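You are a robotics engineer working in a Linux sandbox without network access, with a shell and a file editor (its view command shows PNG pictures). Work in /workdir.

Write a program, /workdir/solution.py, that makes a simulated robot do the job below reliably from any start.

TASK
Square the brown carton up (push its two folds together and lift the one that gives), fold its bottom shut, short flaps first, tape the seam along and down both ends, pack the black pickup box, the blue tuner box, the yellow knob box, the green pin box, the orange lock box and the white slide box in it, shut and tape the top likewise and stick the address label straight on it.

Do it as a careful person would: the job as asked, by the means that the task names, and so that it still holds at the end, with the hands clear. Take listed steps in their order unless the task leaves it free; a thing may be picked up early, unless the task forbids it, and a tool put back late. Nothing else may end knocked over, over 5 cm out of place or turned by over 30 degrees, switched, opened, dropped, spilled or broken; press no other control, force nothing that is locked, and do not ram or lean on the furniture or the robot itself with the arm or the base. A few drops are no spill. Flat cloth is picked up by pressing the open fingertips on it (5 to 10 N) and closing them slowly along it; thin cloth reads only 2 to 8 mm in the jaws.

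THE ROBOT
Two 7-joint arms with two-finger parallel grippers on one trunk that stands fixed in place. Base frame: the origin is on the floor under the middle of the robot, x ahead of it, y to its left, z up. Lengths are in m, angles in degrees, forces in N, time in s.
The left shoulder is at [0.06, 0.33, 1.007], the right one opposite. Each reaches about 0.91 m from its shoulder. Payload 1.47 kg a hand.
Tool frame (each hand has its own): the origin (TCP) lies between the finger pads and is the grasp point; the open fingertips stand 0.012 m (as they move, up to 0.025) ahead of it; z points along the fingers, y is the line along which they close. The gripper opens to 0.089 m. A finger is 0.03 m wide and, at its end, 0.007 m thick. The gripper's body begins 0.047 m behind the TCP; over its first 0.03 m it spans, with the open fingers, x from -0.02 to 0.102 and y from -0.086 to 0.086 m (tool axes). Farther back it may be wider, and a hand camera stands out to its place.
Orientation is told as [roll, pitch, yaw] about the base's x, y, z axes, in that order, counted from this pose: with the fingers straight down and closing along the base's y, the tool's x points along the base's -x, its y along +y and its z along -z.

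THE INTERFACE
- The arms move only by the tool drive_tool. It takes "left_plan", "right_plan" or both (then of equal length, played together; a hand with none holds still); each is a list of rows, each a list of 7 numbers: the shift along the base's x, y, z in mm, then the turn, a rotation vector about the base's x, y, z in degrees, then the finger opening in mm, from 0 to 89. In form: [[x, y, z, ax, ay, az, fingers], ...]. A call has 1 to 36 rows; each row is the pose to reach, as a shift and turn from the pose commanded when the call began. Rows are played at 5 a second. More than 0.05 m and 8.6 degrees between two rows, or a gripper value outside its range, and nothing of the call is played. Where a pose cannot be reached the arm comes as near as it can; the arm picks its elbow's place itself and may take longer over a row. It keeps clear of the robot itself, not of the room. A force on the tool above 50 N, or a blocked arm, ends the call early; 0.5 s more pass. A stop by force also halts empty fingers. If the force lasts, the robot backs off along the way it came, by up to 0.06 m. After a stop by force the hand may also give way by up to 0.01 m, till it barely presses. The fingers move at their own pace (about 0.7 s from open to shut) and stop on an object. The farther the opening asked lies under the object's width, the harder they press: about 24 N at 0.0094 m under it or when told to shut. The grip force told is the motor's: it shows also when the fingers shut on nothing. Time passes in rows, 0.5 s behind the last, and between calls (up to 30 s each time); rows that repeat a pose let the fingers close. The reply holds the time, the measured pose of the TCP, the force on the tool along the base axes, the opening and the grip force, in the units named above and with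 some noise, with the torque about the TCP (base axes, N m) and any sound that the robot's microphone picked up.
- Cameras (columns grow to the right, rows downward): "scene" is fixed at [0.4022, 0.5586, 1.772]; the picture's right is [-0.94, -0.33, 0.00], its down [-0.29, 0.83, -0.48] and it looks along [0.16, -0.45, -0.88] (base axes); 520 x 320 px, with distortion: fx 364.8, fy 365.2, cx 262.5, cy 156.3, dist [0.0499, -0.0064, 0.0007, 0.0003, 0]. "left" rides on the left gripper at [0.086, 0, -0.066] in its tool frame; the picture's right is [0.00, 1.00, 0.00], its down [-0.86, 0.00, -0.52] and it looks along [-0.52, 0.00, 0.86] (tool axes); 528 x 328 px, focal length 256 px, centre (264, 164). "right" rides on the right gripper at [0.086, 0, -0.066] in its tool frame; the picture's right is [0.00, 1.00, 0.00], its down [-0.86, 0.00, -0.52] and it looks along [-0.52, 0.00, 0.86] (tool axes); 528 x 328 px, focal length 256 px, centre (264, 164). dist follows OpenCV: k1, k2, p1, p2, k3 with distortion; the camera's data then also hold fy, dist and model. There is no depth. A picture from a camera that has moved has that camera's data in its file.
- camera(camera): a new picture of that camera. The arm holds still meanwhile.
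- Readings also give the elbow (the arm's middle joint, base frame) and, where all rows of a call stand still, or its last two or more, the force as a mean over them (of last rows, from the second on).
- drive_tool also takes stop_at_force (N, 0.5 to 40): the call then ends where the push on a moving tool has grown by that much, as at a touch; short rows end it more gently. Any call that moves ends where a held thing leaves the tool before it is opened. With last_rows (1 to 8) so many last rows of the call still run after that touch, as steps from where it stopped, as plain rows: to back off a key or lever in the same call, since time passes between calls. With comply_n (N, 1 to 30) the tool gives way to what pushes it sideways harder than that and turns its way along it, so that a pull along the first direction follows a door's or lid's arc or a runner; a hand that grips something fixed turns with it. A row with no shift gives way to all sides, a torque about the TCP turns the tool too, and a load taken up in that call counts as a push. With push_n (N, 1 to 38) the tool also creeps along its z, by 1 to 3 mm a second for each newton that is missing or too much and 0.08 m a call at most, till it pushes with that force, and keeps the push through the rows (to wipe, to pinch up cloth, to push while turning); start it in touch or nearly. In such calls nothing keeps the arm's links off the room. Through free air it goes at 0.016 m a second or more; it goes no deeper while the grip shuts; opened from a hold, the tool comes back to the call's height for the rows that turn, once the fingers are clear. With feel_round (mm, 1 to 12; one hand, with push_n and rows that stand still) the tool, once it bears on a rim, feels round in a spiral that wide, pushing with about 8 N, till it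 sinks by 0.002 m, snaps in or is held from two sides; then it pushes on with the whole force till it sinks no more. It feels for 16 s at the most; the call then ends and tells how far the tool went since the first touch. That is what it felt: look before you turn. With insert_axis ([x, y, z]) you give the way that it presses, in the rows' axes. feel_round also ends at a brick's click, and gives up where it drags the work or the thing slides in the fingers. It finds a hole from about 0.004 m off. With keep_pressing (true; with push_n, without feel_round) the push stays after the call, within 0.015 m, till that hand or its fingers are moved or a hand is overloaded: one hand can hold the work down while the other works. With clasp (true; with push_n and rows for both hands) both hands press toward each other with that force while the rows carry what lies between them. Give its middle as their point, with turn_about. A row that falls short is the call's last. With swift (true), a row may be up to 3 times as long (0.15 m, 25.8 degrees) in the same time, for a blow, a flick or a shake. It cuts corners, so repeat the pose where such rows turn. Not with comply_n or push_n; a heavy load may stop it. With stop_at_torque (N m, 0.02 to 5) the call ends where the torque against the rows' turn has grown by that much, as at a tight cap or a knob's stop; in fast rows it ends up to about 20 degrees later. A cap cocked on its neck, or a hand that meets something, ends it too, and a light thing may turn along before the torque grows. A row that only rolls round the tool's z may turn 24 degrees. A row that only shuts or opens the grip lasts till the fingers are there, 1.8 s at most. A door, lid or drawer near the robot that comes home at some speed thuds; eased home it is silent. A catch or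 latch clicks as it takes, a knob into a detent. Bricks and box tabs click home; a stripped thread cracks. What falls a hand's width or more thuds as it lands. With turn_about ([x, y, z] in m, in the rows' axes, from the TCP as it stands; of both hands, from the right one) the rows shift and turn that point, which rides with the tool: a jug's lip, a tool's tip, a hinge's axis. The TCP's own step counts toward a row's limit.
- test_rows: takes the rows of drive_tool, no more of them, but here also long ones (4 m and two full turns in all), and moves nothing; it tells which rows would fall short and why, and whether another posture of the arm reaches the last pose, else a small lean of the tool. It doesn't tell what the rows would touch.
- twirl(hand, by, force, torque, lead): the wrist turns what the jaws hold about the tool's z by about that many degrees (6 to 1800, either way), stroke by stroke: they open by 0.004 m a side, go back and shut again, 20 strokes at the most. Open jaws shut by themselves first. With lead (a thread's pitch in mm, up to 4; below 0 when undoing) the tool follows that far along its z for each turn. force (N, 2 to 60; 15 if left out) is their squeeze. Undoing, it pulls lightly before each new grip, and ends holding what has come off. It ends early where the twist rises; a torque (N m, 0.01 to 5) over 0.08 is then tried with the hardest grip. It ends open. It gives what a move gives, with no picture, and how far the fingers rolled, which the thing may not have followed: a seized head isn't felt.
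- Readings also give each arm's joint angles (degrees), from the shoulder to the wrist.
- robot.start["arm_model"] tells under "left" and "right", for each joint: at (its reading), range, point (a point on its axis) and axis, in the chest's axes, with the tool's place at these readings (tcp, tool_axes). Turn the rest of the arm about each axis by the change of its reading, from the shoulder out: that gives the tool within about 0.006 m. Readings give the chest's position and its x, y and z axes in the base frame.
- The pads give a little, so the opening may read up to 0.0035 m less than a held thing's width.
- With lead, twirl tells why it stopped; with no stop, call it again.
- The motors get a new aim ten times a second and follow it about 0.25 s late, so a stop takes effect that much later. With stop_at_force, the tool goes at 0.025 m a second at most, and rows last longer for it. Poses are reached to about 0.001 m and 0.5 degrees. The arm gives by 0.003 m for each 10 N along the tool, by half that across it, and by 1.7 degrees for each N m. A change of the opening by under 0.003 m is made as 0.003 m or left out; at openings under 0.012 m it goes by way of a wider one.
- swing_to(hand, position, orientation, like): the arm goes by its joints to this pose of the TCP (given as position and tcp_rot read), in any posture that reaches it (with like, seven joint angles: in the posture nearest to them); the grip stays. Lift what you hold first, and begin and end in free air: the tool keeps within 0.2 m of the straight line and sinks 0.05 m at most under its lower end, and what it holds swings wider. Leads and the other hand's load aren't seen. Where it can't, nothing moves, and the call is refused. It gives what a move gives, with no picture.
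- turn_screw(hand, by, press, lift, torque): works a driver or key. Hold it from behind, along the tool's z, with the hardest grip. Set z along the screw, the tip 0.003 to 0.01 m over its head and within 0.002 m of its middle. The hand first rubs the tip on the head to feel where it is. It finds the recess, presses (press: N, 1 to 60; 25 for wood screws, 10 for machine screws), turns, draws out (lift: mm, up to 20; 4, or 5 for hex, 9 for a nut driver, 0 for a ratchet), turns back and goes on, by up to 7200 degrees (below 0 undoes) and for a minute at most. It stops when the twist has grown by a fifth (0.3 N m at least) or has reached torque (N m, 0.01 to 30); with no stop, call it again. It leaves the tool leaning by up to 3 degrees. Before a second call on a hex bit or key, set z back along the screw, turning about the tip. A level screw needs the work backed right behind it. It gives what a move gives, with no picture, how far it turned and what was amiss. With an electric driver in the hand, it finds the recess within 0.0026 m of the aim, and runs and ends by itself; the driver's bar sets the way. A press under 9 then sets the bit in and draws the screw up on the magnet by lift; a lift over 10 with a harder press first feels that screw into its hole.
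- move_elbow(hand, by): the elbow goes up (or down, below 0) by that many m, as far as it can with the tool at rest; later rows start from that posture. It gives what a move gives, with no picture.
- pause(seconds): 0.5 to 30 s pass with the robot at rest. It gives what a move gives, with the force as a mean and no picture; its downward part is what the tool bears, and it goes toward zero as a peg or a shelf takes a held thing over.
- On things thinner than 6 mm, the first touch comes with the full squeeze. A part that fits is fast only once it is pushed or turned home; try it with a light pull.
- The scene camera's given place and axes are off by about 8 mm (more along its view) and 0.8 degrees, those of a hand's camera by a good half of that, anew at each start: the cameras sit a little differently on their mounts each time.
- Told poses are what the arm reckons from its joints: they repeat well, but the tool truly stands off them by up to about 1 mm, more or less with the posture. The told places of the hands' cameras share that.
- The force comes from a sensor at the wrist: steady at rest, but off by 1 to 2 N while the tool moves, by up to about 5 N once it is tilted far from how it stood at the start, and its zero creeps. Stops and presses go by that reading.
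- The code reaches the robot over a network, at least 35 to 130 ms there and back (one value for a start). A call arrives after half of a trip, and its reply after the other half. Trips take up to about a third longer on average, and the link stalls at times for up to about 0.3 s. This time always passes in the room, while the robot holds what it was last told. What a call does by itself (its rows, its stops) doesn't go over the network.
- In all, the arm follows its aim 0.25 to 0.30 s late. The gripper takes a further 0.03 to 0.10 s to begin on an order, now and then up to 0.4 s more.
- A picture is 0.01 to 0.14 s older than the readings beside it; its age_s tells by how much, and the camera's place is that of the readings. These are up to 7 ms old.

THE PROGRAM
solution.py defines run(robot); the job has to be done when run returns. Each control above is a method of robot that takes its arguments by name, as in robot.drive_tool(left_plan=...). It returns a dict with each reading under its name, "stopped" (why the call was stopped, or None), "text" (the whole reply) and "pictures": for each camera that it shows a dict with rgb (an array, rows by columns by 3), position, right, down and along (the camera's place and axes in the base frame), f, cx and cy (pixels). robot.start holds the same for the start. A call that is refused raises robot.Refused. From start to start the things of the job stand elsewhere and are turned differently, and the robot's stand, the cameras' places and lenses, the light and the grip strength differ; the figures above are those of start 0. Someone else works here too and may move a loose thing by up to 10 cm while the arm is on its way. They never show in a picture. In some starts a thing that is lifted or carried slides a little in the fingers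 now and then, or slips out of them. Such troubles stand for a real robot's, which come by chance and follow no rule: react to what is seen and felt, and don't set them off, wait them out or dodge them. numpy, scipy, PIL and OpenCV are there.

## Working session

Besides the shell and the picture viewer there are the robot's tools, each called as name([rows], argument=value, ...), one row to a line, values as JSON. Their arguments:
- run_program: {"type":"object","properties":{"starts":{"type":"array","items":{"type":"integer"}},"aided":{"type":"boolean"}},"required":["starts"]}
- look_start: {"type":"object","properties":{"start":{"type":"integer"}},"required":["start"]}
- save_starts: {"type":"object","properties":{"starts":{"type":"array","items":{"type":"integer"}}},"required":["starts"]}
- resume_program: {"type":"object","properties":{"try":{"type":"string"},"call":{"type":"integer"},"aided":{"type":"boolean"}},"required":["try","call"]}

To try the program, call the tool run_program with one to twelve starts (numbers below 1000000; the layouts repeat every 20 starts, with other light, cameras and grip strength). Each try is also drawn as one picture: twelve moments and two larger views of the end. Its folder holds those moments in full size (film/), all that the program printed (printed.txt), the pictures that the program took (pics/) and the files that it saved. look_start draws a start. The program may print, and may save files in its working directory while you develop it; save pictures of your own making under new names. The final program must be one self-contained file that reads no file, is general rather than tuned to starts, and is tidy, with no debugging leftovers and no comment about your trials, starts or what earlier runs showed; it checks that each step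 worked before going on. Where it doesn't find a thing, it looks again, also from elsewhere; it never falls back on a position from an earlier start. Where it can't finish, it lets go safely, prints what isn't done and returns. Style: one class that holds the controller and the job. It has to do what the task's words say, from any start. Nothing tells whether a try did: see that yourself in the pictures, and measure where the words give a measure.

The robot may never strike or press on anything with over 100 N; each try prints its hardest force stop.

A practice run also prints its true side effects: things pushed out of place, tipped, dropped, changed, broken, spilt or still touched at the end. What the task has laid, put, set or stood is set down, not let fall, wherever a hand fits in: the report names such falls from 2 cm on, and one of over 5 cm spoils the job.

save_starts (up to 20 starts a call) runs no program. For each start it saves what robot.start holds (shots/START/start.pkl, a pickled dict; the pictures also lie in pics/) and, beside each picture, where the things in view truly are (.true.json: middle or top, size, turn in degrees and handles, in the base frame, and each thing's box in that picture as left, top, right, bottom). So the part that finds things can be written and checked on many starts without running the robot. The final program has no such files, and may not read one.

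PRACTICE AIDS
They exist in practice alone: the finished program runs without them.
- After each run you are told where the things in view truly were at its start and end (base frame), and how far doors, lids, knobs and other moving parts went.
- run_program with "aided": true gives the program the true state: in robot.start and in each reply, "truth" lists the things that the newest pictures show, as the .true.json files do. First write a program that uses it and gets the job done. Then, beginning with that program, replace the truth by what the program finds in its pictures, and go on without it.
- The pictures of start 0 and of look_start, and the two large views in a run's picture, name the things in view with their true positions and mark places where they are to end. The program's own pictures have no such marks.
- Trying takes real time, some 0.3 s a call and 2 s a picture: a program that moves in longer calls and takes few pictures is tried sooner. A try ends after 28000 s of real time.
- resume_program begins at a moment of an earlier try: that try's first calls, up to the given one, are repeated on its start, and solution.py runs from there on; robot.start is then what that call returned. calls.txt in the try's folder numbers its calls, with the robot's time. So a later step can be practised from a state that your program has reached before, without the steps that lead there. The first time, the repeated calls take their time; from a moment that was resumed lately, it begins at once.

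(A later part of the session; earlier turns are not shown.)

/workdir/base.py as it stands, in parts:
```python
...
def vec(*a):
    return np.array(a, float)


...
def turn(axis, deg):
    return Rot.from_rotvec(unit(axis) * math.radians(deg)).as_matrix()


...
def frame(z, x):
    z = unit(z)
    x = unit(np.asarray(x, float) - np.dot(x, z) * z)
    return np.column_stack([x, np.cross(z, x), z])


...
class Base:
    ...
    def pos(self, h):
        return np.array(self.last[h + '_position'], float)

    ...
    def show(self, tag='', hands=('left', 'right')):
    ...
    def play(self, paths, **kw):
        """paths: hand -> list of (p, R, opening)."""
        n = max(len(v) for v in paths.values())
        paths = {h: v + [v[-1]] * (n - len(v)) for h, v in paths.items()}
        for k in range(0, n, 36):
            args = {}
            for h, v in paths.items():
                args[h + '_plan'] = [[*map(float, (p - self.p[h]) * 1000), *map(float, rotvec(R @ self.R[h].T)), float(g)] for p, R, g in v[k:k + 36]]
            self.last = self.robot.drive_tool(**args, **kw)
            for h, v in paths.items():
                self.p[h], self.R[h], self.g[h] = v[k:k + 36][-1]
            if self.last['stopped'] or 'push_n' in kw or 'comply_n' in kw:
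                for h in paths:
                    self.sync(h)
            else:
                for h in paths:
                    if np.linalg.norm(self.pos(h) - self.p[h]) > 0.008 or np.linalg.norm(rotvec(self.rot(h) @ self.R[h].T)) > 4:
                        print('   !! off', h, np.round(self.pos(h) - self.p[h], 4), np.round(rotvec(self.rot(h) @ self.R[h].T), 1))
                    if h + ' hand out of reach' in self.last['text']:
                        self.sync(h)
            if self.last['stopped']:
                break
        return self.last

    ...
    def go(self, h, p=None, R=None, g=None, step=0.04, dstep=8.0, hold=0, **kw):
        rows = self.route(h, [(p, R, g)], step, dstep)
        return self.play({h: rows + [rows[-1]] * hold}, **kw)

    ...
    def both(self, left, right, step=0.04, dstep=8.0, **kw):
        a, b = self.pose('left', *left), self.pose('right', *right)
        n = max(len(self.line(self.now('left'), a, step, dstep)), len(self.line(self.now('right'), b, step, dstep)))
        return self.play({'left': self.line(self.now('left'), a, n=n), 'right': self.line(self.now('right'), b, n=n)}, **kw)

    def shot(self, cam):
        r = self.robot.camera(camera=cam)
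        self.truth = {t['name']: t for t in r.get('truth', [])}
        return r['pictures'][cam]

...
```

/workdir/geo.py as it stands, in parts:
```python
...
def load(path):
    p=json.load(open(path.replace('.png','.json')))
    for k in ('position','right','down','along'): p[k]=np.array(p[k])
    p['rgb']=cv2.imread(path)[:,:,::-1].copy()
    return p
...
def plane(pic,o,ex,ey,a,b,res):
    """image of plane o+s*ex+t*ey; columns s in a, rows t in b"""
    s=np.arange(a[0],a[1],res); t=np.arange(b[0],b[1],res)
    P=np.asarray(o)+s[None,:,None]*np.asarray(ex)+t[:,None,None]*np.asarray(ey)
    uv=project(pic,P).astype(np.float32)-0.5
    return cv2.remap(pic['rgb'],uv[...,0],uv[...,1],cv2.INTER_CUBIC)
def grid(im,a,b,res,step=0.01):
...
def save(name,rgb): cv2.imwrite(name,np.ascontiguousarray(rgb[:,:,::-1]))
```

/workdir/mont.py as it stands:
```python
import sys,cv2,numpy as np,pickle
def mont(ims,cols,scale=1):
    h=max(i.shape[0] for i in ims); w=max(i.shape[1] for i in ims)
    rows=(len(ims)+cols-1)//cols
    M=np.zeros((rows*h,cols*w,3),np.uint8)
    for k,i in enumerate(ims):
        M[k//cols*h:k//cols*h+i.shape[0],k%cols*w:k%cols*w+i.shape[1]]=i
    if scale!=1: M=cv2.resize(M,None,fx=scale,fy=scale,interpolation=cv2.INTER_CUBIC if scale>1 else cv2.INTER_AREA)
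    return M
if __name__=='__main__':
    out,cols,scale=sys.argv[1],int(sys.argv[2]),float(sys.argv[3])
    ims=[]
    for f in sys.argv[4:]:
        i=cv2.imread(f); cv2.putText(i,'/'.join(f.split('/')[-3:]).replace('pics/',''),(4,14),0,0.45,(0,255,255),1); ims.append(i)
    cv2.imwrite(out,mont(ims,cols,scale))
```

```bash
cd /workdir; python3 - <<'EOF'
from geo import *
from base import *
from mont import mont
import glob
fs=sorted(glob.glob('runs/006_start14/pics/*right.png'))[1:]
ims=[]
a=(-0.13,0.13); b=(-0.26,0.04); res=0.0005
for f in fs:
    im=plane(load(f),vec(0.45,0.12,1.1),X,-Z,a,b,res); ims.append(grid(im,a,b,res))
save('v/a.png',mont(ims,2))
EOF
```

```text
(no output)
```

View /workdir/v/a.png

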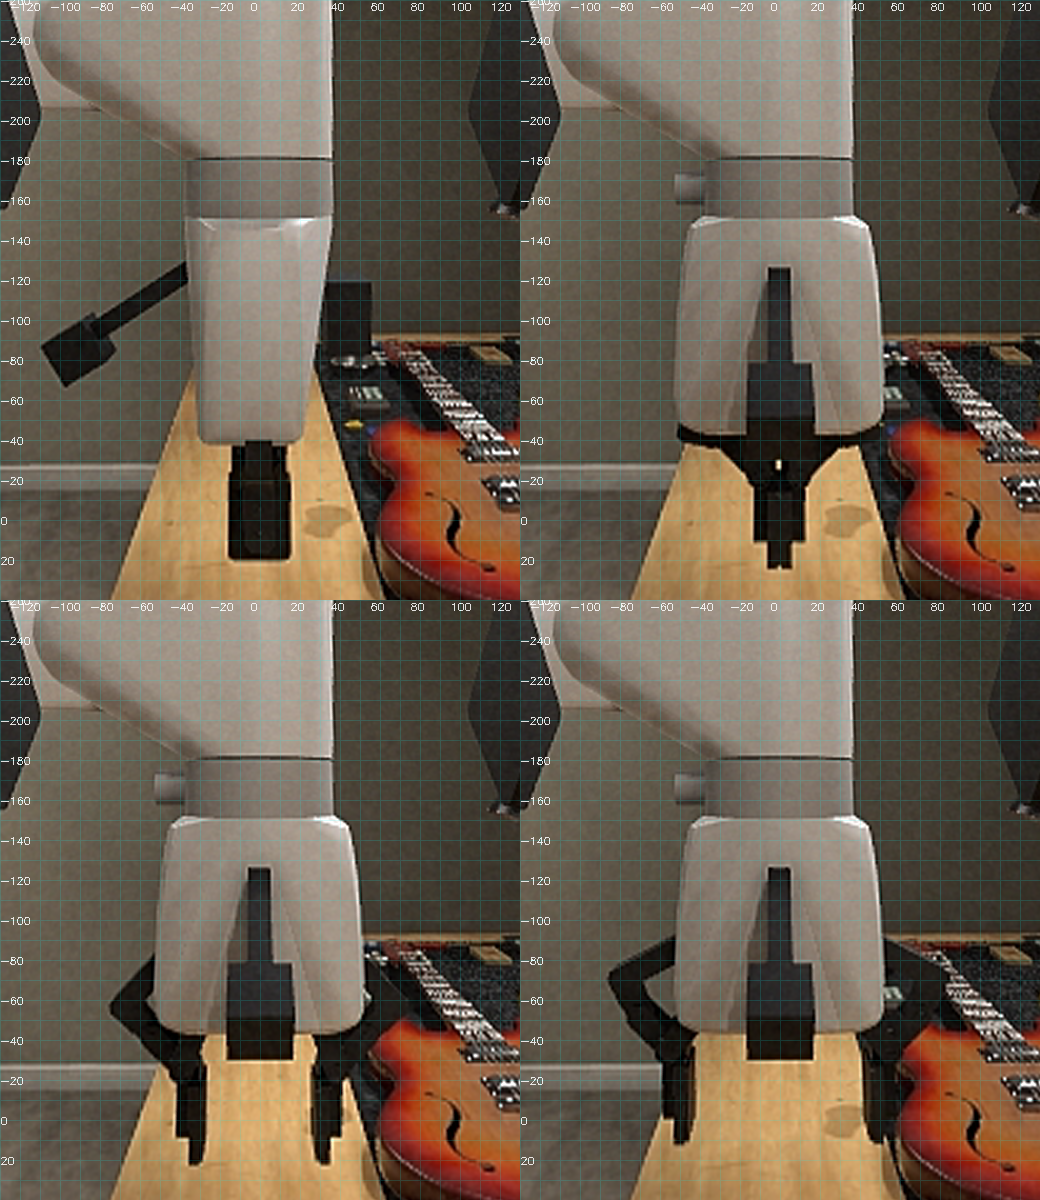

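```bash
cd /workdir; cat >> base.py <<'EOF'

    def state(self, tag='', cams=('scene',)):
        T = {}
        for c in cams:
            self.shot(c)
            T.update(self.truth)
        self.truth = T
        c = T.get('brown carton', {})
        short = lambda n: ''.join(w[0] for w in n.split()[2:])
        print(f"<{tag}> t={self.last['clock']} carton {c.get('centre')} yaw {c.get('yaw')} tilt {c.get('tilt')} |", ' '.join(f"{short(n)}={t['now']:.0f}" for n, t in T.items() if 'now' in t))
        return T

    def brief(self, tag='', hands=('left', 'right')):
        r = self.last
        s = f"[{tag}] t={r['clock']}"
        for h in hands:
            s += f" {h[0]}: p={r[h+'_position']} F={r[h+'_ft_force']}"
        extra = [l for l in r['text'].split('\n') if not l.startswith(('left_', 'right_', 'chest', 'clock')) and 'allow a turn' not in l]
        print(s, ' | '.join(extra))


def tip(g):
    return 0.012 - 0.042 + math.sqrt(0.055 ** 2 - (0.035465 - (0.089 - g / 1000) / 2) ** 2)


def sind(a):
    return math.sin(math.radians(a))


def cosd(a):
    return math.cos(math.radians(a))
EOF
cat > solution.py <<'EOF'
import sys; sys.path.insert(0,'/workdir')
from base import *
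def run(robot):
    b=Base(robot)
    T={t['name']:t for t in robot.start['truth']}
    c=np.array(T['brown carton']['centre']); c[2]=0.85; u=turn(Z,T['brown carton']['yaw'])@X
    RL=frame(sind(50)*u-cosd(50)*Z,Z); RR=frame(-sind(10)*u-cosd(10)*Z,-u)
    g=60
    L=lambda s,z: c+s*u+z*Z-RL@vec(-0.015,0,tip(g))
    Rr=lambda s,z: c+s*u+z*Z-RR@vec(0.015,0,tip(g))
    b.both((L(-0.125,0.1),RL,g),(Rr(0.25,0.1),RR,g)); b.show()
    b.both((L(-0.125,0.001),RL,g),(Rr(0.252,0.002),RR,g),step=0.02); b.brief()
    b.state('down')
    b.go('left',L(-0.116,0.001)); b.brief()
    b.go('right',Rr(0.235,0.002),step=0.002,stop_at_force=5); b.brief('touch')
    b.state('touch',('right','left'))
    s0=(b.pos('right')-Rr(0,0))@u
    print('s0',s0)
    def arc(a0,a1):
        rows=[(Rr(s0-0.14+0.14*cosd(a)-0.001*min(a,10)/5,0.002+max(0,0.14*sind(a)-0.004-0.012*min(1,a/45))),RR,g) for a in np.linspace(a0,a1,8)[1:]]
        b.play({'right':rows}); b.brief('arc %d'%a1)
    for a0,a1 in ((2,10),(10,30),(30,60),(60,90)):
        arc(a0,a1); b.state()
    b.shot('right'); b.shot('left')
    b.go('right',b.p['right']+u*0.12,step=0.01); b.state('released')
    robot.pause(seconds=10); b.state('10 s')
EOF
```

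```text
(no output)
```

run_program(starts=[14], aided=true)

```text
start 14: the program ran to its end; ended at 31 s after 21 calls; force stops 0; side effects: none; picture: runs/007_start14/film.png
truly, at the start (base frame, m): brown carton middle [0.464, -0.237, 0.852], turned -79.0 degrees; black pickup box middle [0.36, -0.028, 0.866], turned -79.0 degrees; brown carton inside top [0.425, -0.244, 0.923], turned -79.0 degrees; blue tuner box middle [0.362, 0.112, 0.865], turned -70.0 degrees; yellow knob box middle [0.375, 0.217, 0.863], turned 93.0 degrees; green pin box middle [0.451, 0.009, 0.861], turned 152.0 degrees; orange lock box middle [0.543, 0.042, 0.863], turned -96.0 degrees; white slide box middle [0.478, 0.148, 0.865], turned 162.0 degrees; address label middle [0.62, -0.111, 0.932], turned -90.0 degrees; brown carton left bottom flap middle [0.381, -0.217, 0.858], turned to 0.0 degrees (shut 90.0, open 0.0); brown carton front bottom flap middle [0.384, -0.252, 0.852], turned to 0.0 degrees (shut 90.0, open 0.0); brown carton left wall middle [0.457, -0.203, 0.858], turned to 2.0 degrees (shut 90.0, open 0.0); brown carton back bottom flap middle [0.41, -0.39, 0.861], turned to 0.0 degrees (shut 90.0, open 0.0); brown carton left top flap middle [0.533, -0.188, 0.858], turned to 0.0 degrees (shut 90.0, open 0.0); brown carton back wall middle [0.49, -0.375, 0.861], turned to 178.0 degrees (shut 90.0, open 0.0); brown carton right bottom flap middle [0.42, -0.423, 0.854], turned to -0.0 degrees (shut 90.0, open 0.0)
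truly, at the end (base frame, m): brown carton middle [0.464, -0.237, 0.852], turned -79.0 degrees; black pickup box middle [0.36, -0.028, 0.866], turned -79.0 degrees; brown carton inside top [0.425, -0.244, 0.923], turned -79.0 degrees; address label middle [0.62, -0.111, 0.932], turned -90.0 degrees; brown carton left wall middle [0.457, -0.203, 0.858], turned to 2.0 degrees (shut 90.0, open 0.0); brown carton left bottom flap middle [0.381, -0.217, 0.858], turned to 0.0 degrees (shut 90.0, open 0.0); brown carton left top flap middle [0.533, -0.188, 0.858], turned to 0.0 degrees (shut 90.0, open 0.0); brown carton front bottom flap middle [0.384, -0.252, 0.852], turned to 0.0 degrees (shut 90.0, open 0.0); brown carton front top flap middle [0.544, -0.222, 0.852], turned to 0.0 degrees (shut 90.0, open 0.0); red tape gun middle [0.508, -0.579, 0.879], turned -3.0 degrees; brown carton right wall middle [0.496, -0.409, 0.854], turned to 2.0 degrees (shut 90.0, open 0.0); brown carton back wall middle [0.49, -0.375, 0.861], turned to 178.0 degrees (shut 90.0, open 0.0); brown carton right top flap middle [0.572, -0.395, 0.854], turned to -0.0 degrees (shut 90.0, open 0.0); brown carton right bottom flap middle [0.42, -0.423, 0.854], turned to -0.0 degrees (shut 90.0, open 0.0); brown carton back top flap middle [0.57, -0.36, 0.861], turned to 0.0 degrees (shut 90.0, open 0.0); brown carton back bottom flap middle [0.41, -0.39, 0.861], turned to 0.0 degrees (shut 90.0, open 0.0)
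truly, parts that move: brown carton left bottom flap turns from 90 (shut) to 0 (open) degrees: 0 at the start, 0 to 0 on the way, 0 at the end; brown carton front bottom flap turns from 90 (shut) to 0 (open) degrees: 0 at the start, 0 to 0 on the way, 0 at the end; brown carton left wall turns from 90 (shut) to 0 (open) degrees: 2 at the start, 2 to 2 on the way, 2 at the end; brown carton back bottom flap turns from 90 (shut) to 0 (open) degrees: 0 at the start, 0 to 0 on the way, 0 at the end; brown carton left top flap turns from 90 (shut) to 0 (open) degrees: 0 at the start, 0 to 0 on the way, 0 at the end; brown carton back wall turns from 90 (shut) to 0 (open) degrees: 178 at the start, 178 to 178 on the way, 178 at the end; brown carton right bottom flap turns from 90 (shut) to 0 (open) degrees: -0 at the start, -0 to -0 on the way, -0 at the end; brown carton right wall turns from 90 (shut) to 0 (open) degrees: 2 at the start, 2 to 2 on the way, 2 at the end
[] t=3.8 stop=None
   l p=[0.4391, -0.1083, 0.9749] rot=[0.0, 50.1, 101.1] F=[-0.5, 0.6, -0.1] T=[-0.07, -0.04, 0.07] w=0.0601 gf=0.1 q=[51.8, 3.4, -6.6, 125.4, 77.1, 26.1, -98.5]
   r p=[0.5155, -0.4998, 0.9678] rot=[0.0, 10.1, -79.0] F=[-0.1, 0.3, -0.1] T=[-0.03, -0.03, -0.02] w=0.0601 gf=0.1 q=[89.8, -22.8, -104.6, 106.7, -13.6, 72.5, -111.4]
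[] t=5.4 l: p=[0.4399, -0.1077, 0.8764] F=[-0.1, 0.5, -0.3] r: p=[0.5156, -0.502, 0.8719] F=[-2.8, 1.7, 6.5] 
<down> t=5.4 carton [0.464, -0.237, 0.852] yaw -79.0 tilt 0 | lw=2 ltf=0 lbf=0 rbf=-0 bw=178 btf=0
[] t=6.3 l: p=[0.4401, -0.1171, 0.8762] F=[-0.1, 0.6, -0.1] r: p=[0.5155, -0.5019, 0.8719] F=[-2.4, 1.7, 6.6] 
[touch] t=7.7 l: p=[0.4402, -0.1169, 0.8763] F=[-0.4, 0.5, 0.0] r: p=[0.5152, -0.4997, 0.872] F=[-1.6, 0.9, 4.1] stopped in row 4 (right hand): the force on the tool changed by as much as was asked; the commanded pose now lies on the row's line, as far along as the tool got
<touch> t=7.7 carton [0.464, -0.237, 0.852] yaw -79.0 tilt 0 | lw=2 lbf=0 ltf=0 rbf=-0 bw=178 fbf=0 ftf=0 btf=0 bbf=0
s0 0.24925063409010015
[arc 10] t=10.0 l: p=[0.4403, -0.117, 0.8763] F=[-0.2, 0.6, -0.3] r: p=[0.5142, -0.4974, 0.8854] F=[0.2, 0.3, -0.2] 
<> t=10.0 carton [0.464, -0.237, 0.852] yaw -79.0 tilt 0 | lw=2 lbf=0 ltf=0 rbf=-0 bw=178 fbf=0 ftf=0 btf=0 bbf=0
[arc 30] t=12.2 l: p=[0.4403, -0.117, 0.8763] F=[-0.3, 0.4, -0.2] r: p=[0.5109, -0.481, 0.926] F=[0.1, -0.2, -0.6] 
<> t=12.2 carton [0.464, -0.237, 0.852] yaw -79.0 tilt 0 | lw=2 rw=2 lbf=0 ltf=0 bw=178 rbf=-0 fbf=0 btf=0 ftf=0 bbf=0
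[arc 60] t=14.6 l: p=[0.4403, -0.117, 0.8762] F=[-0.5, 0.5, -0.3] r: p=[0.501, -0.4305, 0.9719] F=[-0.1, -0.1, 0.0] 
<> t=14.6 carton [0.464, -0.237, 0.852] yaw -79.0 tilt 0 | lw=2 lbf=0 ltf=0 rw=2 bw=178 rtf=-0 rbf=-0 fbf=0 ftf=0 btf=0 bbf=0
[arc 90] t=16.8 l: p=[0.4403, -0.1171, 0.8763] F=[-0.4, 0.2, -0.5] r: p=[0.4874, -0.3622, 0.9915] F=[-0.3, -0.2, -0.2] 
<> t=16.8 carton [0.464, -0.237, 0.852] yaw -79.0 tilt 0 | lw=2 lbf=0 ltf=0 bw=178 rw=2 fbf=0 ftf=0 btf=0 bbf=0 rtf=-0 rbf=-0
<released> t=20.1 carton [0.464, -0.237, 0.852] yaw -79.0 tilt 0 | lw=2 lbf=0 ltf=0 fbf=0 ftf=0 rw=2 bw=178 rtf=-0 rbf=-0 btf=0 bbf=0
<10 s> t=20.1 carton [0.464, -0.237, 0.852] yaw -79.0 tilt 0 | lw=2 lbf=0 ltf=0 fbf=0 ftf=0 rw=2 bw=178 rtf=-0 rbf=-0 btf=0 bbf=0
```

```bash
cd /workdir; python3 - <<'EOF'
s=open('solution.py').read()
s=s.replace("RR=frame(-sind(10)*u-cosd(10)*Z,-u)","RR=frame(-sind(2)*u-cosd(2)*Z,-u)").replace("Rr(0.252,0.002)","Rr(0.255,0.003)").replace("Rr(0.235,0.002)","Rr(0.225,0.003)").replace("0.002+max","0.003+max")
s=s.replace("    b.state('down')\n","").replace("; b.show()","")
open('solution.py','w').write(s)
EOF
```

```text
(no output)
```

run_program(starts=[14], aided=true)

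```text
start 14: the program ran to its end; ended at 31 s after 20 calls; force stops 0; side effects: sh carton left is still touched; picture: runs/008_start14/film.png
truly, at the start (base frame, m): brown carton middle [0.464, -0.237, 0.852], turned -79.0 degrees; black pickup box middle [0.36, -0.028, 0.866], turned -79.0 degrees; brown carton inside top [0.425, -0.244, 0.923], turned -79.0 degrees; blue tuner box middle [0.362, 0.112, 0.865], turned -70.0 degrees; yellow knob box middle [0.375, 0.217, 0.863], turned 93.0 degrees; green pin box middle [0.451, 0.009, 0.861], turned 152.0 degrees; orange lock box middle [0.543, 0.042, 0.863], turned -96.0 degrees; white slide box middle [0.478, 0.148, 0.865], turned 162.0 degrees; address label middle [0.62, -0.111, 0.932], turned -90.0 degrees; brown carton left bottom flap middle [0.381, -0.217, 0.858], turned to 0.0 degrees (shut 90.0, open 0.0); brown carton front bottom flap middle [0.384, -0.252, 0.852], turned to 0.0 degrees (shut 90.0, open 0.0); brown carton left wall middle [0.457, -0.203, 0.858], turned to 2.0 degrees (shut 90.0, open 0.0); brown carton back bottom flap middle [0.41, -0.39, 0.861], turned to 0.0 degrees (shut 90.0, open 0.0); brown carton left top flap middle [0.533, -0.188, 0.858], turned to 0.0 degrees (shut 90.0, open 0.0); brown carton back wall middle [0.49, -0.375, 0.861], turned to 178.0 degrees (shut 90.0, open 0.0); brown carton right bottom flap middle [0.42, -0.423, 0.854], turned to -0.0 degrees (shut 90.0, open 0.0)
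truly, at the end (base frame, m): black pickup box middle [0.353, 0.001, 0.866], turned -78.0 degrees; brown carton inside top [0.403, -0.145, 0.923], turned -80.0 degrees; blue tuner box middle [0.362, 0.112, 0.865], turned -70.0 degrees; brown carton left wall middle [0.436, -0.104, 0.858], turned to 2.0 degrees (shut 90.0, open 0.0); brown carton left top flap middle [0.512, -0.091, 0.858], turned to 0.3 degrees (shut 90.0, open 0.0); brown carton left bottom flap middle [0.36, -0.117, 0.858], turned to 0.3 degrees (shut 90.0, open 0.0); brown carton front top flap middle [0.522, -0.125, 0.852], turned to 0.0 degrees (shut 90.0, open 0.0); brown carton front bottom flap middle [0.362, -0.152, 0.852], turned to 0.0 degrees (shut 90.0, open 0.0); brown carton right wall middle [0.472, -0.311, 0.854], turned to 2.0 degrees (shut 90.0, open 0.0); brown carton back wall middle [0.466, -0.276, 0.861], turned to 178.0 degrees (shut 90.0, open 0.0); brown carton right top flap middle [0.548, -0.298, 0.854], turned to -0.0 degrees (shut 90.0, open 0.0); brown carton back top flap middle [0.546, -0.263, 0.86], turned to 0.3 degrees (shut 90.0, open 0.0); brown carton right bottom flap middle [0.396, -0.324, 0.854], turned to -0.1 degrees (shut 90.0, open 0.0); brown carton back bottom flap middle [0.386, -0.29, 0.86], turned to 0.3 degrees (shut 90.0, open 0.0); red tape gun middle [0.508, -0.579, 0.879], turned -3.0 degrees; label feeder middle [0.673, -0.111, 0.893], turned -90.0 degrees
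truly, parts that move: brown carton left bottom flap turns from 90 (shut) to 0 (open) degrees: 0 at the start, 0 to 1 on the way, 0.3 at the end; brown carton front bottom flap turns from 90 (shut) to 0 (open) degrees: 0 at the start, -0.8 to 0 on the way, 0 at the end; brown carton left wall turns from 90 (shut) to 0 (open) degrees: 2 at the start, 2 to 2.1 on the way, 2 at the end; brown carton back bottom flap turns from 90 (shut) to 0 (open) degrees: 0 at the start, 0 to 0.3 on the way, 0.3 at the end; brown carton left top flap turns from 90 (shut) to 0 (open) degrees: 0 at the start, 0 to 1.1 on the way, 0.3 at the end; brown carton back wall turns from 90 (shut) to 0 (open) degrees: 178 at the start, 178 to 178 on the way, 178 at the end; brown carton right bottom flap turns from 90 (shut) to 0 (open) degrees: -0 at the start, -0.1 to -0 on the way, -0.1 at the end; brown carton right wall turns from 90 (shut) to 0 (open) degrees: 2 at the start, 2 to 2 on the way, 2 at the end
[] t=5.2 l: p=[0.4401, -0.1081, 0.8762] F=[-0.5, 0.3, -0.1] r: p=[0.5157, -0.5022, 0.8725] F=[-0.3, -0.1, -0.5] 
[] t=6.1 l: p=[0.4407, -0.1172, 0.8759] F=[-0.5, 0.7, -0.2] r: p=[0.5153, -0.5025, 0.8733] F=[-0.2, 0.1, 0.1] 
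[touch] t=9.2 l: p=[0.4411, -0.1151, 0.8779] F=[-0.4, 1.4, 0.6] r: p=[0.512, -0.484, 0.8739] F=[-0.4, -0.1, -0.1] stopped in row 13 (right hand): the force on the tool changed by as much as was asked; the commanded pose now lies on the row's line, as far along as the tool got
<touch> t=9.2 carton [0.461, -0.228, 0.852] yaw -79.0 tilt 0 | lw=2 rw=2 ltf=0 lbf=0 rtf=-0 rbf=-0 bw=178
s0 0.23590231624883168
[arc 10] t=11.5 l: p=[0.4413, -0.1138, 0.8778] F=[-1.3, 4.1, 1.5] r: p=[0.5117, -0.4814, 0.8902] F=[0.5, -3.9, -0.6] 
<> t=11.5 carton None yaw None tilt None | lw=2 ltf=0 lbf=0 rbf=-0 bw=178 ftf=0 fbf=0 btf=0 bbf=0
   !! off right [ 0.0004 -0.0086  0.0019] [-0.6 -0.3 -0.6]
[arc 30] t=13.7 l: p=[0.4415, -0.1094, 0.8773] F=[-4.2, 12.2, 4.5] r: p=[0.5085, -0.4722, 0.9332] F=[3.0, -13.8, 1.7] 
<> t=13.7 carton None yaw None tilt None | lw=2 ltf=0 lbf=0 rbf=-0 bw=178 ftf=0 fbf=0 btf=0 bbf=0
   !! off right [ 0.0032 -0.0277  0.0094] [-1.7 -1.  -2.1]
[arc 60] t=15.8 l: p=[0.4457, -0.0946, 0.8764] F=[-9.3, 34.1, 11.0] r: p=[0.5015, -0.441, 0.988] F=[5.9, -43.8, 15.2] 
<> t=15.8 carton None yaw None tilt None | lw=2 rw=2 lbf=0 ltf=0 rbf=-0 bw=178 fbf=0 ftf=0 btf=0 bbf=0
   !! off right [ 0.0033 -0.0159  0.004 ] [-0.9 -0.6 -0.9]
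[arc 90] t=17.9 l: p=[0.4443, -0.106, 0.8833] F=[-4.9, 19.5, 14.7] r: p=[0.4882, -0.3605, 1.0013] F=[5.9, -28.2, 6.0] 
<> t=17.9 carton None yaw None tilt None | lw=2 ltf=1 ftf=-1 lbf=1 fbf=-1 rw=2 rtf=-0 rbf=-0 bw=178 btf=0 bbf=0
<released> t=20.4 carton None yaw None tilt None | lw=2 ltf=0 lbf=0 ftf=0 fbf=0 rw=2 bw=178 rtf=-0 btf=0 rbf=-0 bbf=0
<10 s> t=20.4 carton None yaw None tilt None | lw=2 ltf=0 lbf=0 ftf=0 fbf=0 rw=2 bw=178 rtf=-0 btf=0 rbf=-0 bbf=0
```

```bash
cd /workdir; ls runs/008_start14/pics/*.png | tr '\n' ' '; python3 mont.py v/a.png 2 1.5 $(ls runs/008_start14/pics/*.png | sed -n '4,5p;7,8p')
```

```text
runs/008_start14/pics/000_left.png runs/008_start14/pics/000_right.png runs/008_start14/pics/000_scene.png runs/008_start14/pics/006_right.png runs/008_start14/pics/007_left.png runs/008_start14/pics/010_scene.png runs/008_start14/pics/012_scene.png runs/008_start14/pics/014_scene.png runs/008_start14/pics/016_scene.png runs/008_start14/pics/017_right.png runs/008_start14/pics/018_left.png runs/008_start14/pics/020_scene.png runs/008_start14/pics/023_scene.png 
```

View /workdir/v/a.png

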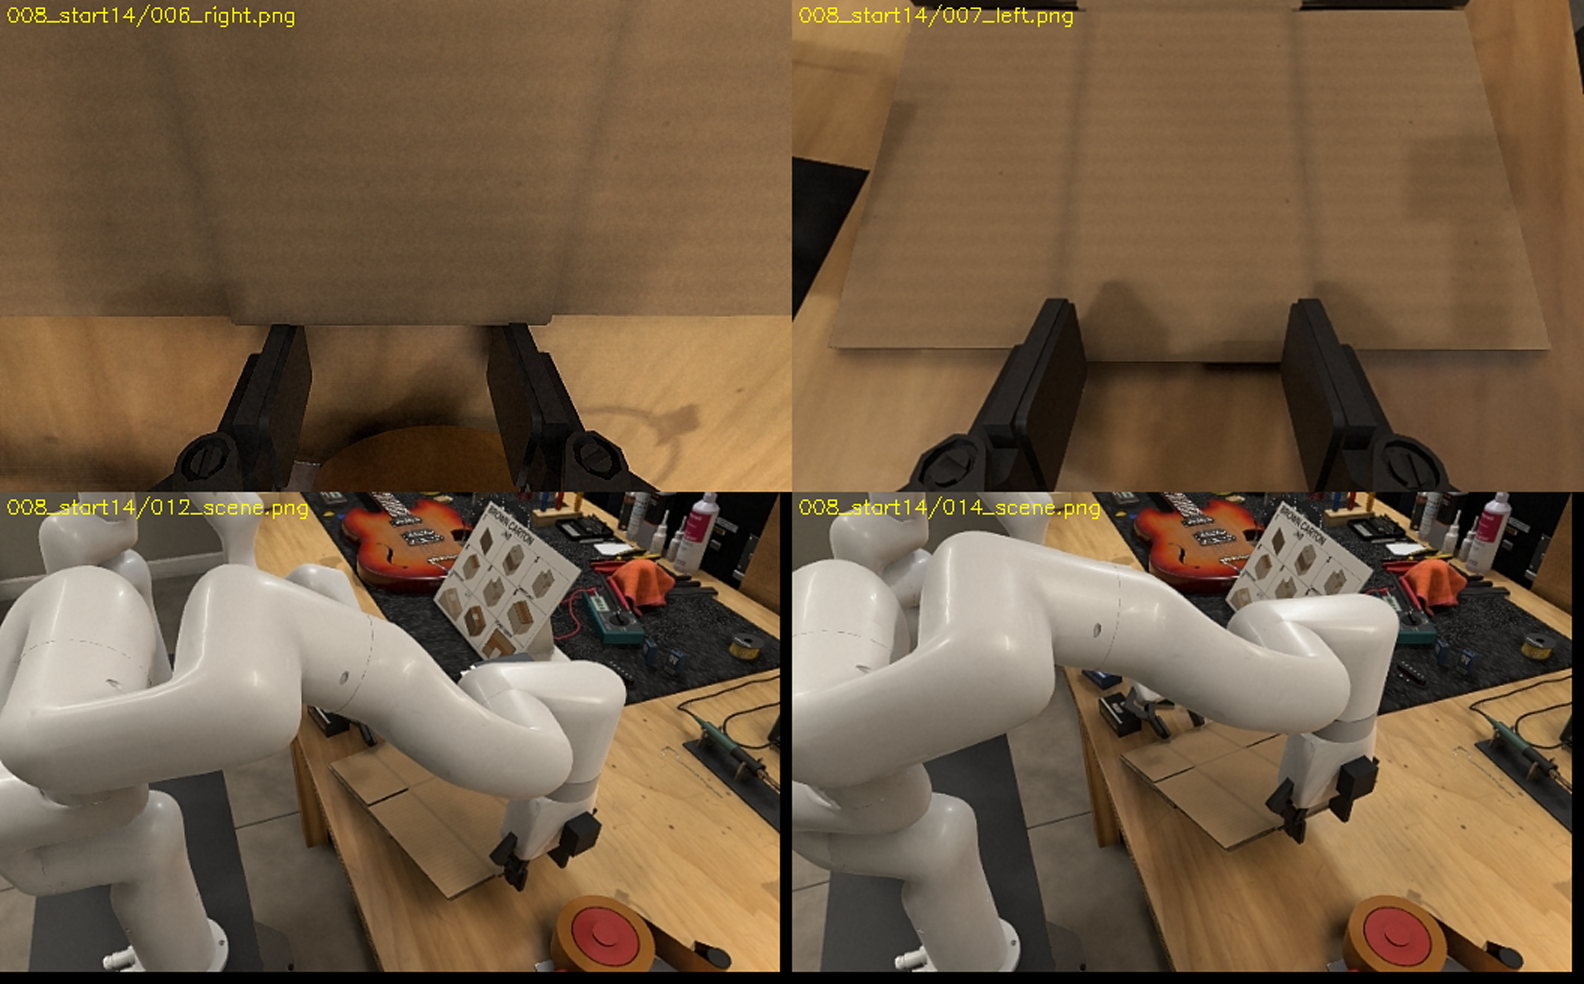

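```bash
cd /workdir; cat > solution.py <<'EOF'
import sys; sys.path.insert(0,'/workdir')
from base import *
def run(robot):
    b=Base(robot)
    T={t['name']:t for t in robot.start['truth']}
    c=np.array(T['brown carton']['centre']); c[2]=0.85; u=turn(Z,T['brown carton']['yaw'])@X
    RL=frame(sind(8)*u-cosd(8)*Z,-u); RR=frame(-sind(0)*u-cosd(0)*Z,-u)
    RL=frame(sind(6)*u-cosd(6)*Z,np.cross(u,Z))
    g=0
    L=lambda s,z: c+s*u+z*Z-RL@vec(0,-0.007,tip(g))
    Rr=lambda s,z: c+s*u+z*Z-RR@vec(0.015,0,tip(g))
    b.both((L(-0.115,0.1),RL,g),(Rr(0.25,0.1),RR,g)); b.show()
    b.both((L(-0.115,0.01),RL,g),(Rr(0.255,0.004),RR,g),step=0.02); b.brief()
    b.go('left',L(-0.115,-0.005),step=0.002,stop_at_force=3); b.brief('table')
    b.go('left',b.p['left']+u*0.009+Z*0.0007); b.brief()
    b.go('right',Rr(0.243,0.004),step=0.002); b.brief('touch')
    def st(tag):
        b.brief(tag); b.state(tag,('right',)); print(b.truth['brown carton back wall']['pivot'])
    for k in range(4):
        b.go('right',b.p['right']-u*0.007,step=0.002); st('push')
    for k in range(4):
        b.go('right',b.p['right']+Z*0.005,step=0.002); st('lift')
    b.shot('scene')
EOF
```

```text
(no output)
```

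run_program(starts=[14], aided=true)

```text
start 14: the program crashed; ended at 13 s after 7 calls; force stops 0; side effects: sh carton is still touched; sh carton right is still touched; sh carton back is still touched; sh carton left is still touched; picture: runs/009_start14/film.png
truly, at the start (base frame, m): brown carton middle [0.464, -0.237, 0.852], turned -79.0 degrees; black pickup box middle [0.36, -0.028, 0.866], turned -79.0 degrees; brown carton inside top [0.425, -0.244, 0.923], turned -79.0 degrees; blue tuner box middle [0.362, 0.112, 0.865], turned -70.0 degrees; yellow knob box middle [0.375, 0.217, 0.863], turned 93.0 degrees; green pin box middle [0.451, 0.009, 0.861], turned 152.0 degrees; orange lock box middle [0.543, 0.042, 0.863], turned -96.0 degrees; white slide box middle [0.478, 0.148, 0.865], turned 162.0 degrees; address label middle [0.62, -0.111, 0.932], turned -90.0 degrees; brown carton left bottom flap middle [0.381, -0.217, 0.858], turned to 0.0 degrees (shut 90.0, open 0.0); brown carton front bottom flap middle [0.384, -0.252, 0.852], turned to 0.0 degrees (shut 90.0, open 0.0); brown carton left wall middle [0.457, -0.203, 0.858], turned to 2.0 degrees (shut 90.0, open 0.0); brown carton back bottom flap middle [0.41, -0.39, 0.861], turned to 0.0 degrees (shut 90.0, open 0.0); brown carton left top flap middle [0.533, -0.188, 0.858], turned to 0.0 degrees (shut 90.0, open 0.0); brown carton back wall middle [0.49, -0.375, 0.861], turned to 178.0 degrees (shut 90.0, open 0.0); brown carton right bottom flap middle [0.42, -0.423, 0.854], turned to -0.0 degrees (shut 90.0, open 0.0)
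truly, at the end (base frame, m): brown carton middle [0.463, -0.232, 0.852], turned -80.0 degrees; black pickup box middle [0.36, -0.028, 0.866], turned -79.0 degrees; blue tuner box middle [0.362, 0.112, 0.865], turned -70.0 degrees; yellow knob box middle [0.375, 0.217, 0.863], turned 93.0 degrees; green pin box middle [0.451, 0.009, 0.861], turned 152.0 degrees; orange lock box middle [0.543, 0.042, 0.863], turned -96.0 degrees; white slide box middle [0.478, 0.148, 0.865], turned 162.0 degrees; address label middle [0.62, -0.111, 0.932], turned -90.0 degrees; brown carton left wall middle [0.457, -0.198, 0.858], turned to 2.0 degrees (shut 90.0, open 0.0); red tape gun middle [0.508, -0.579, 0.879], turned -3.0 degrees; brown carton left top flap middle [0.533, -0.183, 0.858], turned to 0.0 degrees (shut 90.0, open 0.0); brown carton left bottom flap middle [0.38, -0.212, 0.858], turned to 0.0 degrees (shut 90.0, open 0.0); brown carton right bottom flap middle [0.419, -0.418, 0.854], turned to -0.0 degrees (shut 90.0, open 0.0); brown carton back wall middle [0.488, -0.37, 0.861], turned to 178.0 degrees (shut 90.0, open 0.0); brown carton front top flap middle [0.543, -0.217, 0.852], turned to 0.0 degrees (shut 90.0, open 0.0); brown carton front bottom flap middle [0.383, -0.247, 0.852], turned to 0.0 degrees (shut 90.0, open 0.0)
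truly, parts that move: brown carton left bottom flap turns from 90 (shut) to 0 (open) degrees: 0 at the start, 0 to 0 on the way, 0 at the end; brown carton front bottom flap turns from 90 (shut) to 0 (open) degrees: 0 at the start, 0 to 0 on the way, 0 at the end; brown carton left wall turns from 90 (shut) to 0 (open) degrees: 2 at the start, 2 to 2 on the way, 2 at the end; brown carton back bottom flap turns from 90 (shut) to 0 (open) degrees: 0 at the start, 0 to 0 on the way, 0 at the end; brown carton left top flap turns from 90 (shut) to 0 (open) degrees: 0 at the start, 0 to 0 on the way, 0 at the end; brown carton back wall turns from 90 (shut) to 0 (open) degrees: 178 at the start, 178 to 178 on the way, 178 at the end; brown carton right bottom flap turns from 90 (shut) to 0 (open) degrees: -0 at the start, -0 to -0 on the way, -0 at the end; brown carton right wall turns from 90 (shut) to 0 (open) degrees: 2 at the start, 2 to 2 on the way, 2 at the end
[] t=3.7 stop=None
   l p=[0.4403, -0.1148, 0.9731] rot=[-6.2, -0.1, 10.9] F=[0.0, 0.0, 0.0] T=[0.0, 0.0, 0.0] w=0.0 gf=19.8 q=[53.0, 18.0, -5.4, 94.4, 5.4, 62.5, -123.4]
   r p=[0.5152, -0.4957, 0.9741] rot=[-0.1, 0.0, -79.1] F=[-0.2, -0.2, 0.1] T=[0.03, -0.04, -0.01] w=0.0 gf=18.3 q=[84.4, -13.3, -99.1, 112.3, -14.4, 66.4, -110.0]
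[] t=6.1 l: p=[0.4405, -0.1149, 0.8833] F=[0.2, 0.1, -0.1] r: p=[0.5161, -0.5014, 0.8784] F=[0.2, 0.2, -0.4] 
[table] t=8.1 l: p=[0.4405, -0.1152, 0.875] F=[-0.7, 0.4, 0.6] r: p=[0.5162, -0.5016, 0.879] F=[-0.2, 0.3, 0.1] stopped in row 7 (left hand): the force on the tool changed by as much as was asked; the commanded pose now lies on the row's line, as far along as the tool got
[] t=8.9 l: p=[0.4418, -0.1239, 0.876] F=[0.0, 0.3, 0.0] r: p=[0.5162, -0.5016, 0.879] F=[-0.2, 0.3, -0.1] 
[touch] t=10.8 l: p=[0.442, -0.1238, 0.8762] F=[-0.1, 0.2, 0.2] r: p=[0.5141, -0.49, 0.8791] F=[0.1, -0.5, 0.5] 
[push] t=12.3 l: p=[0.4425, -0.1213, 0.876] F=[-1.7, 5.1, 1.5] r: p=[0.5126, -0.4868, 0.8794] F=[1.4, -5.8, -0.1] 
<push> t=12.3 carton [0.463, -0.232, 0.852] yaw -80.0 tilt 0 | lw=2 rw=2 ltf=0 lbf=0 rtf=-0 rbf=-0
Traceback (most recent call last):
  File "solution.py", line 20, in run
    b.go('right',b.p['right']-u*0.007,step=0.002); st('push')
                                                   ~~^^^^^^^^
  File "solution.py", line 18, in st
    b.brief(tag); b.state(tag,('right',)); print(b.truth['brown carton back wall']['pivot'])
                                                 ~~~~~~~^^^^^^^^^^^^^^^^^^^^^^^^^^
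KeyError: 'brown carton back wall'
```

```bash
cd /workdir; python3 - <<'EOF'
s=open('solution.py').read()
s=s.replace("; print(b.truth['brown carton back wall']['pivot'])","").replace("u*0.007,step","u*0.009,step").replace("b.state(tag,('right',))","b.state(tag,('left',))").replace("; b.show()","")
open('solution.py','w').write(s)
EOF
```

```text
(no output)
```

run_program(starts=[14], aided=true)

```text
start 14: the program ran to its end; ended at 23 s after 22 calls; force stops 0; side effects: sh carton is still touched; sh carton right is still touched; sh carton back is still touched; sh carton left is still touched; picture: runs/010_start14/film.png
truly, at the start (base frame, m): brown carton middle [0.464, -0.237, 0.852], turned -79.0 degrees; black pickup box middle [0.36, -0.028, 0.866], turned -79.0 degrees; brown carton inside top [0.425, -0.244, 0.923], turned -79.0 degrees; blue tuner box middle [0.362, 0.112, 0.865], turned -70.0 degrees; yellow knob box middle [0.375, 0.217, 0.863], turned 93.0 degrees; green pin box middle [0.451, 0.009, 0.861], turned 152.0 degrees; orange lock box middle [0.543, 0.042, 0.863], turned -96.0 degrees; white slide box middle [0.478, 0.148, 0.865], turned 162.0 degrees; address label middle [0.62, -0.111, 0.932], turned -90.0 degrees; brown carton left bottom flap middle [0.381, -0.217, 0.858], turned to 0.0 degrees (shut 90.0, open 0.0); brown carton front bottom flap middle [0.384, -0.252, 0.852], turned to 0.0 degrees (shut 90.0, open 0.0); brown carton left wall middle [0.457, -0.203, 0.858], turned to 2.0 degrees (shut 90.0, open 0.0); brown carton back bottom flap middle [0.41, -0.39, 0.861], turned to 0.0 degrees (shut 90.0, open 0.0); brown carton left top flap middle [0.533, -0.188, 0.858], turned to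 0.0 degrees (shut 90.0, open 0.0); brown carton back wall middle [0.49, -0.375, 0.861], turned to 178.0 degrees (shut 90.0, open 0.0); brown carton right bottom flap middle [0.42, -0.423, 0.854], turned to -0.0 degrees (shut 90.0, open 0.0)
truly, at the end (base frame, m): brown carton middle [0.464, -0.22, 0.852], turned -80.0 degrees; black pickup box middle [0.36, -0.028, 0.866], turned -79.0 degrees; green pin box middle [0.451, 0.009, 0.861], turned 152.0 degrees; address label middle [0.62, -0.111, 0.932], turned -90.0 degrees; brown carton left wall middle [0.458, -0.183, 0.87], turned to 11.7 degrees (shut 90.0, open 0.0); brown carton right wall middle [0.493, -0.391, 0.866], turned to 11.7 degrees (shut 90.0, open 0.0); brown carton left top flap middle [0.534, -0.17, 0.87], turned to 0.0 degrees (shut 90.0, open 0.0); brown carton left bottom flap middle [0.381, -0.196, 0.87], turned to 0.0 degrees (shut 90.0, open 0.0); red tape gun middle [0.508, -0.579, 0.879], turned -3.0 degrees; brown carton back wall middle [0.486, -0.355, 0.884], turned to 168.3 degrees (shut 90.0, open 0.0); brown carton right bottom flap middle [0.416, -0.404, 0.866], turned to -0.0 degrees (shut 90.0, open 0.0); brown carton front bottom flap middle [0.384, -0.233, 0.852], turned to 0.0 degrees (shut 90.0, open 0.0); brown carton back top flap middle [0.567, -0.341, 0.884], turned to 0.0 degrees (shut 90.0, open 0.0); brown carton back bottom flap middle [0.406, -0.368, 0.884], turned to 0.0 degrees (shut 90.0, open 0.0); label feeder middle [0.673, -0.111, 0.893], turned -90.0 degrees; cored solder wire middle [0.877, -0.349, 0.851], turned -87.0 degrees
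truly, parts that move: brown carton left bottom flap turns from 90 (shut) to 0 (open) degrees: 0 at the start, 0 to 0 on the way, 0 at the end; brown carton front bottom flap turns from 90 (shut) to 0 (open) degrees: 0 at the start, 0 to 0 on the way, 0 at the end; brown carton left wall turns from 90 (shut) to 0 (open) degrees: 2 at the start, 2 to 11.7 on the way, 11.7 at the end; brown carton back bottom flap turns from 90 (shut) to 0 (open) degrees: 0 at the start, 0 to 0 on the way, 0 at the end; brown carton left top flap turns from 90 (shut) to 0 (open) degrees: 0 at the start, 0 to 0 on the way, 0 at the end; brown carton back wall turns from 90 (shut) to 0 (open) degrees: 178 at the start, 168.3 to 178 on the way, 168.3 at the end; brown carton right bottom flap turns from 90 (shut) to 0 (open) degrees: -0 at the start, -0 to -0 on the way, -0 at the end; brown carton right wall turns from 90 (shut) to 0 (open) degrees: 2 at the start, 2 to 11.7 on the way, 11.7 at the end
ft hand): the force on the tool changed by as much as was asked; the commanded pose now lies on the row's line, as far along as the tool got
[] t=8.9 l: p=[0.4417, -0.1234, 0.8751] F=[-0.5, 0.7, 0.6] r: p=[0.5157, -0.5022, 0.8791] F=[0.3, 0.0, 0.0] 
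[touch] t=10.7 l: p=[0.442, -0.1232, 0.8751] F=[-0.4, 0.6, 0.0] r: p=[0.5131, -0.4908, 0.8793] F=[0.0, -0.3, 0.3] 
[push] t=12.3 l: p=[0.4425, -0.1205, 0.8749] F=[-2.2, 6.3, 2.1] r: p=[0.5117, -0.4862, 0.8797] F=[1.6, -6.4, -0.1] 
<push> t=12.3 carton [0.463, -0.231, 0.852] yaw -80.0 tilt 0 | lw=2 rw=2 ltf=0 lbf=0 rtf=-0 rbf=-0
   !! off right [ 0.0004 -0.0096  0.002 ] [-1.  -0.3 -0.5]
[push] t=14.3 l: p=[0.4432, -0.1169, 0.8749] F=[-4.0, 13.1, 4.0] r: p=[0.5102, -0.4822, 0.8803] F=[3.2, -15.2, 0.0] 
<push> t=14.3 carton [0.463, -0.227, 0.852] yaw -80.0 tilt 0 | lw=2 rw=2 ltf=0 lbf=0 rtf=-0 rbf=-0
   !! off right [ 0.0007 -0.015   0.0037] [-1.3 -0.5 -1. ]
[push] t=16.0 l: p=[0.4441, -0.1135, 0.875] F=[-5.7, 19.2, 6.2] r: p=[0.5088, -0.4788, 0.882] F=[4.4, -22.1, 0.6] 
<push> t=16.0 carton [0.463, -0.224, 0.852] yaw -80.0 tilt 0 | lw=3 rw=3 ltf=0 lbf=0 rtf=-0 rbf=-0
   !! off right [ 0.0017 -0.0202  0.0045] [-1.8 -0.6 -1.3]
[push] t=17.8 l: p=[0.4451, -0.1097, 0.8749] F=[-6.9, 25.7, 8.1] r: p=[0.5081, -0.4751, 0.8828] F=[5.9, -30.1, 1.3] 
<push> t=17.8 carton [0.464, -0.22, 0.852] yaw -80.0 tilt 0 | lw=3 rw=3 ltf=0 lbf=0 rtf=-0 rbf=-0
   !! off right [ 0.0016 -0.0193  0.0041] [-1.8 -0.6 -1.2]
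[lift] t=19.1 l: p=[0.4452, -0.1093, 0.8749] F=[-7.0, 26.3, 8.3] r: p=[0.508, -0.4742, 0.8874] F=[5.2, -28.8, 0.9] 
<lift> t=19.1 carton [0.464, -0.22, 0.852] yaw -80.0 tilt 0 | lw=5 rw=5 ltf=0 lbf=0 rtf=-0 rbf=-0
   !! off right [ 0.0013 -0.0189  0.0043] [-1.7 -0.7 -1.2]
[lift] t=20.5 l: p=[0.4451, -0.1092, 0.8749] F=[-6.9, 26.3, 8.2] r: p=[0.5077, -0.4738, 0.8926] F=[5.2, -27.6, 2.1] 
<lift> t=20.5 carton [0.464, -0.22, 0.852] yaw -80.0 tilt 0 | lw=7 rw=7 ltf=0 lbf=0 rtf=-0 rbf=-0
   !! off right [ 0.0011 -0.018   0.0049] [-1.7 -0.7 -1.2]
[lift] t=21.8 l: p=[0.4451, -0.1091, 0.8749] F=[-7.1, 26.6, 8.2] r: p=[0.5075, -0.4729, 0.8982] F=[4.8, -27.8, 2.7] 
<lift> t=21.8 carton [0.464, -0.22, 0.852] yaw -80.0 tilt 0 | lw=10 rw=10 ltf=0 lbf=0 rtf=-0 rbf=-0
   !! off right [ 0.0012 -0.0172  0.0049] [-1.6 -0.7 -1.1]
[lift] t=23.2 l: p=[0.4451, -0.109, 0.8749] F=[-7.0, 26.7, 8.4] r: p=[0.5076, -0.4721, 0.9032] F=[4.8, -26.3, 3.3] 
<lift> t=23.2 carton [0.464, -0.22, 0.852] yaw -80.0 tilt 0 | lw=12 rw=12 ltf=0 lbf=0 rtf=-0 bw=168
```

```bash
cd /workdir; sed -i "s/> 0.008 or/> 0.03 or/" base.py; cat > solution.py <<'EOF'
import sys; sys.path.insert(0,'/workdir')
from base import *
def run(robot):
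    b=Base(robot)
    T={t['name']:t for t in robot.start['truth']}
    c=np.array(T['brown carton']['centre']); c[2]=0.85; u=turn(Z,T['brown carton']['yaw'])@X
    RL=lambda a: frame(sind(a)*u-cosd(a)*Z,u); RR=frame(-Z,-u)
    g=40
    L=lambda s,z,a: (c+s*u+z*Z-RL(a)@vec(-0.015,0,tip(g))-u*0.03*cosd(a),RL(a),g)
    Rr=lambda s,z: (c+s*u+z*Z-RR@vec(0.015,0,tip(g)),RR,g)
    b.both(L(-0.115,0.1,0),Rr(0.25,0.1))
    b.both(L(-0.115,0.01,0),Rr(0.255,0.004),step=0.02)
    b.both(L(-0.106,0.002,0),Rr(0.244,0.004),step=0.003); b.brief()
    def st(tag):
        b.brief(tag); b.state(tag,('scene',))
    def arc(A,pre,tl):
        n=len(A)
        b.play({'right':[Rr(0.105+0.14*cosd(a)-p,0.004+max(0,0.14*(sind(a)-sind(2))-0.008*min(1,max(0,a-15)/30))) for a,p in zip(A,pre)],'left':[L(-0.105+p,0.002,t) for p,t in zip(pre,tl)]}); st('arc %d'%A[-1])
    arc([2]*6,np.linspace(0.003,0.017,6),[0]*6)
    arc([4,6,8,10,12,15],[0.017,0.017,0.016,0.015,0.013,0.011],[0]*6)
    arc([18,21,25,30,35,40],[0.009,0.007,0.005,0.003,0.002,0.001],[0,0,8,16,24,32])
    arc([45,50,55,60,65,70],[0.001]*6,[40,48,50,50,50,50])
    arc([75,80,85,90,95],[0.001]*5,[50]*5)
    b.shot('right'); b.shot('left')
    b.go('right',b.p['right']+u*0.12-Z*0.03,step=0.01); b.state('released')
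    robot.pause(seconds=10); b.state('10 s')
EOF
```

```text
(no output)
```

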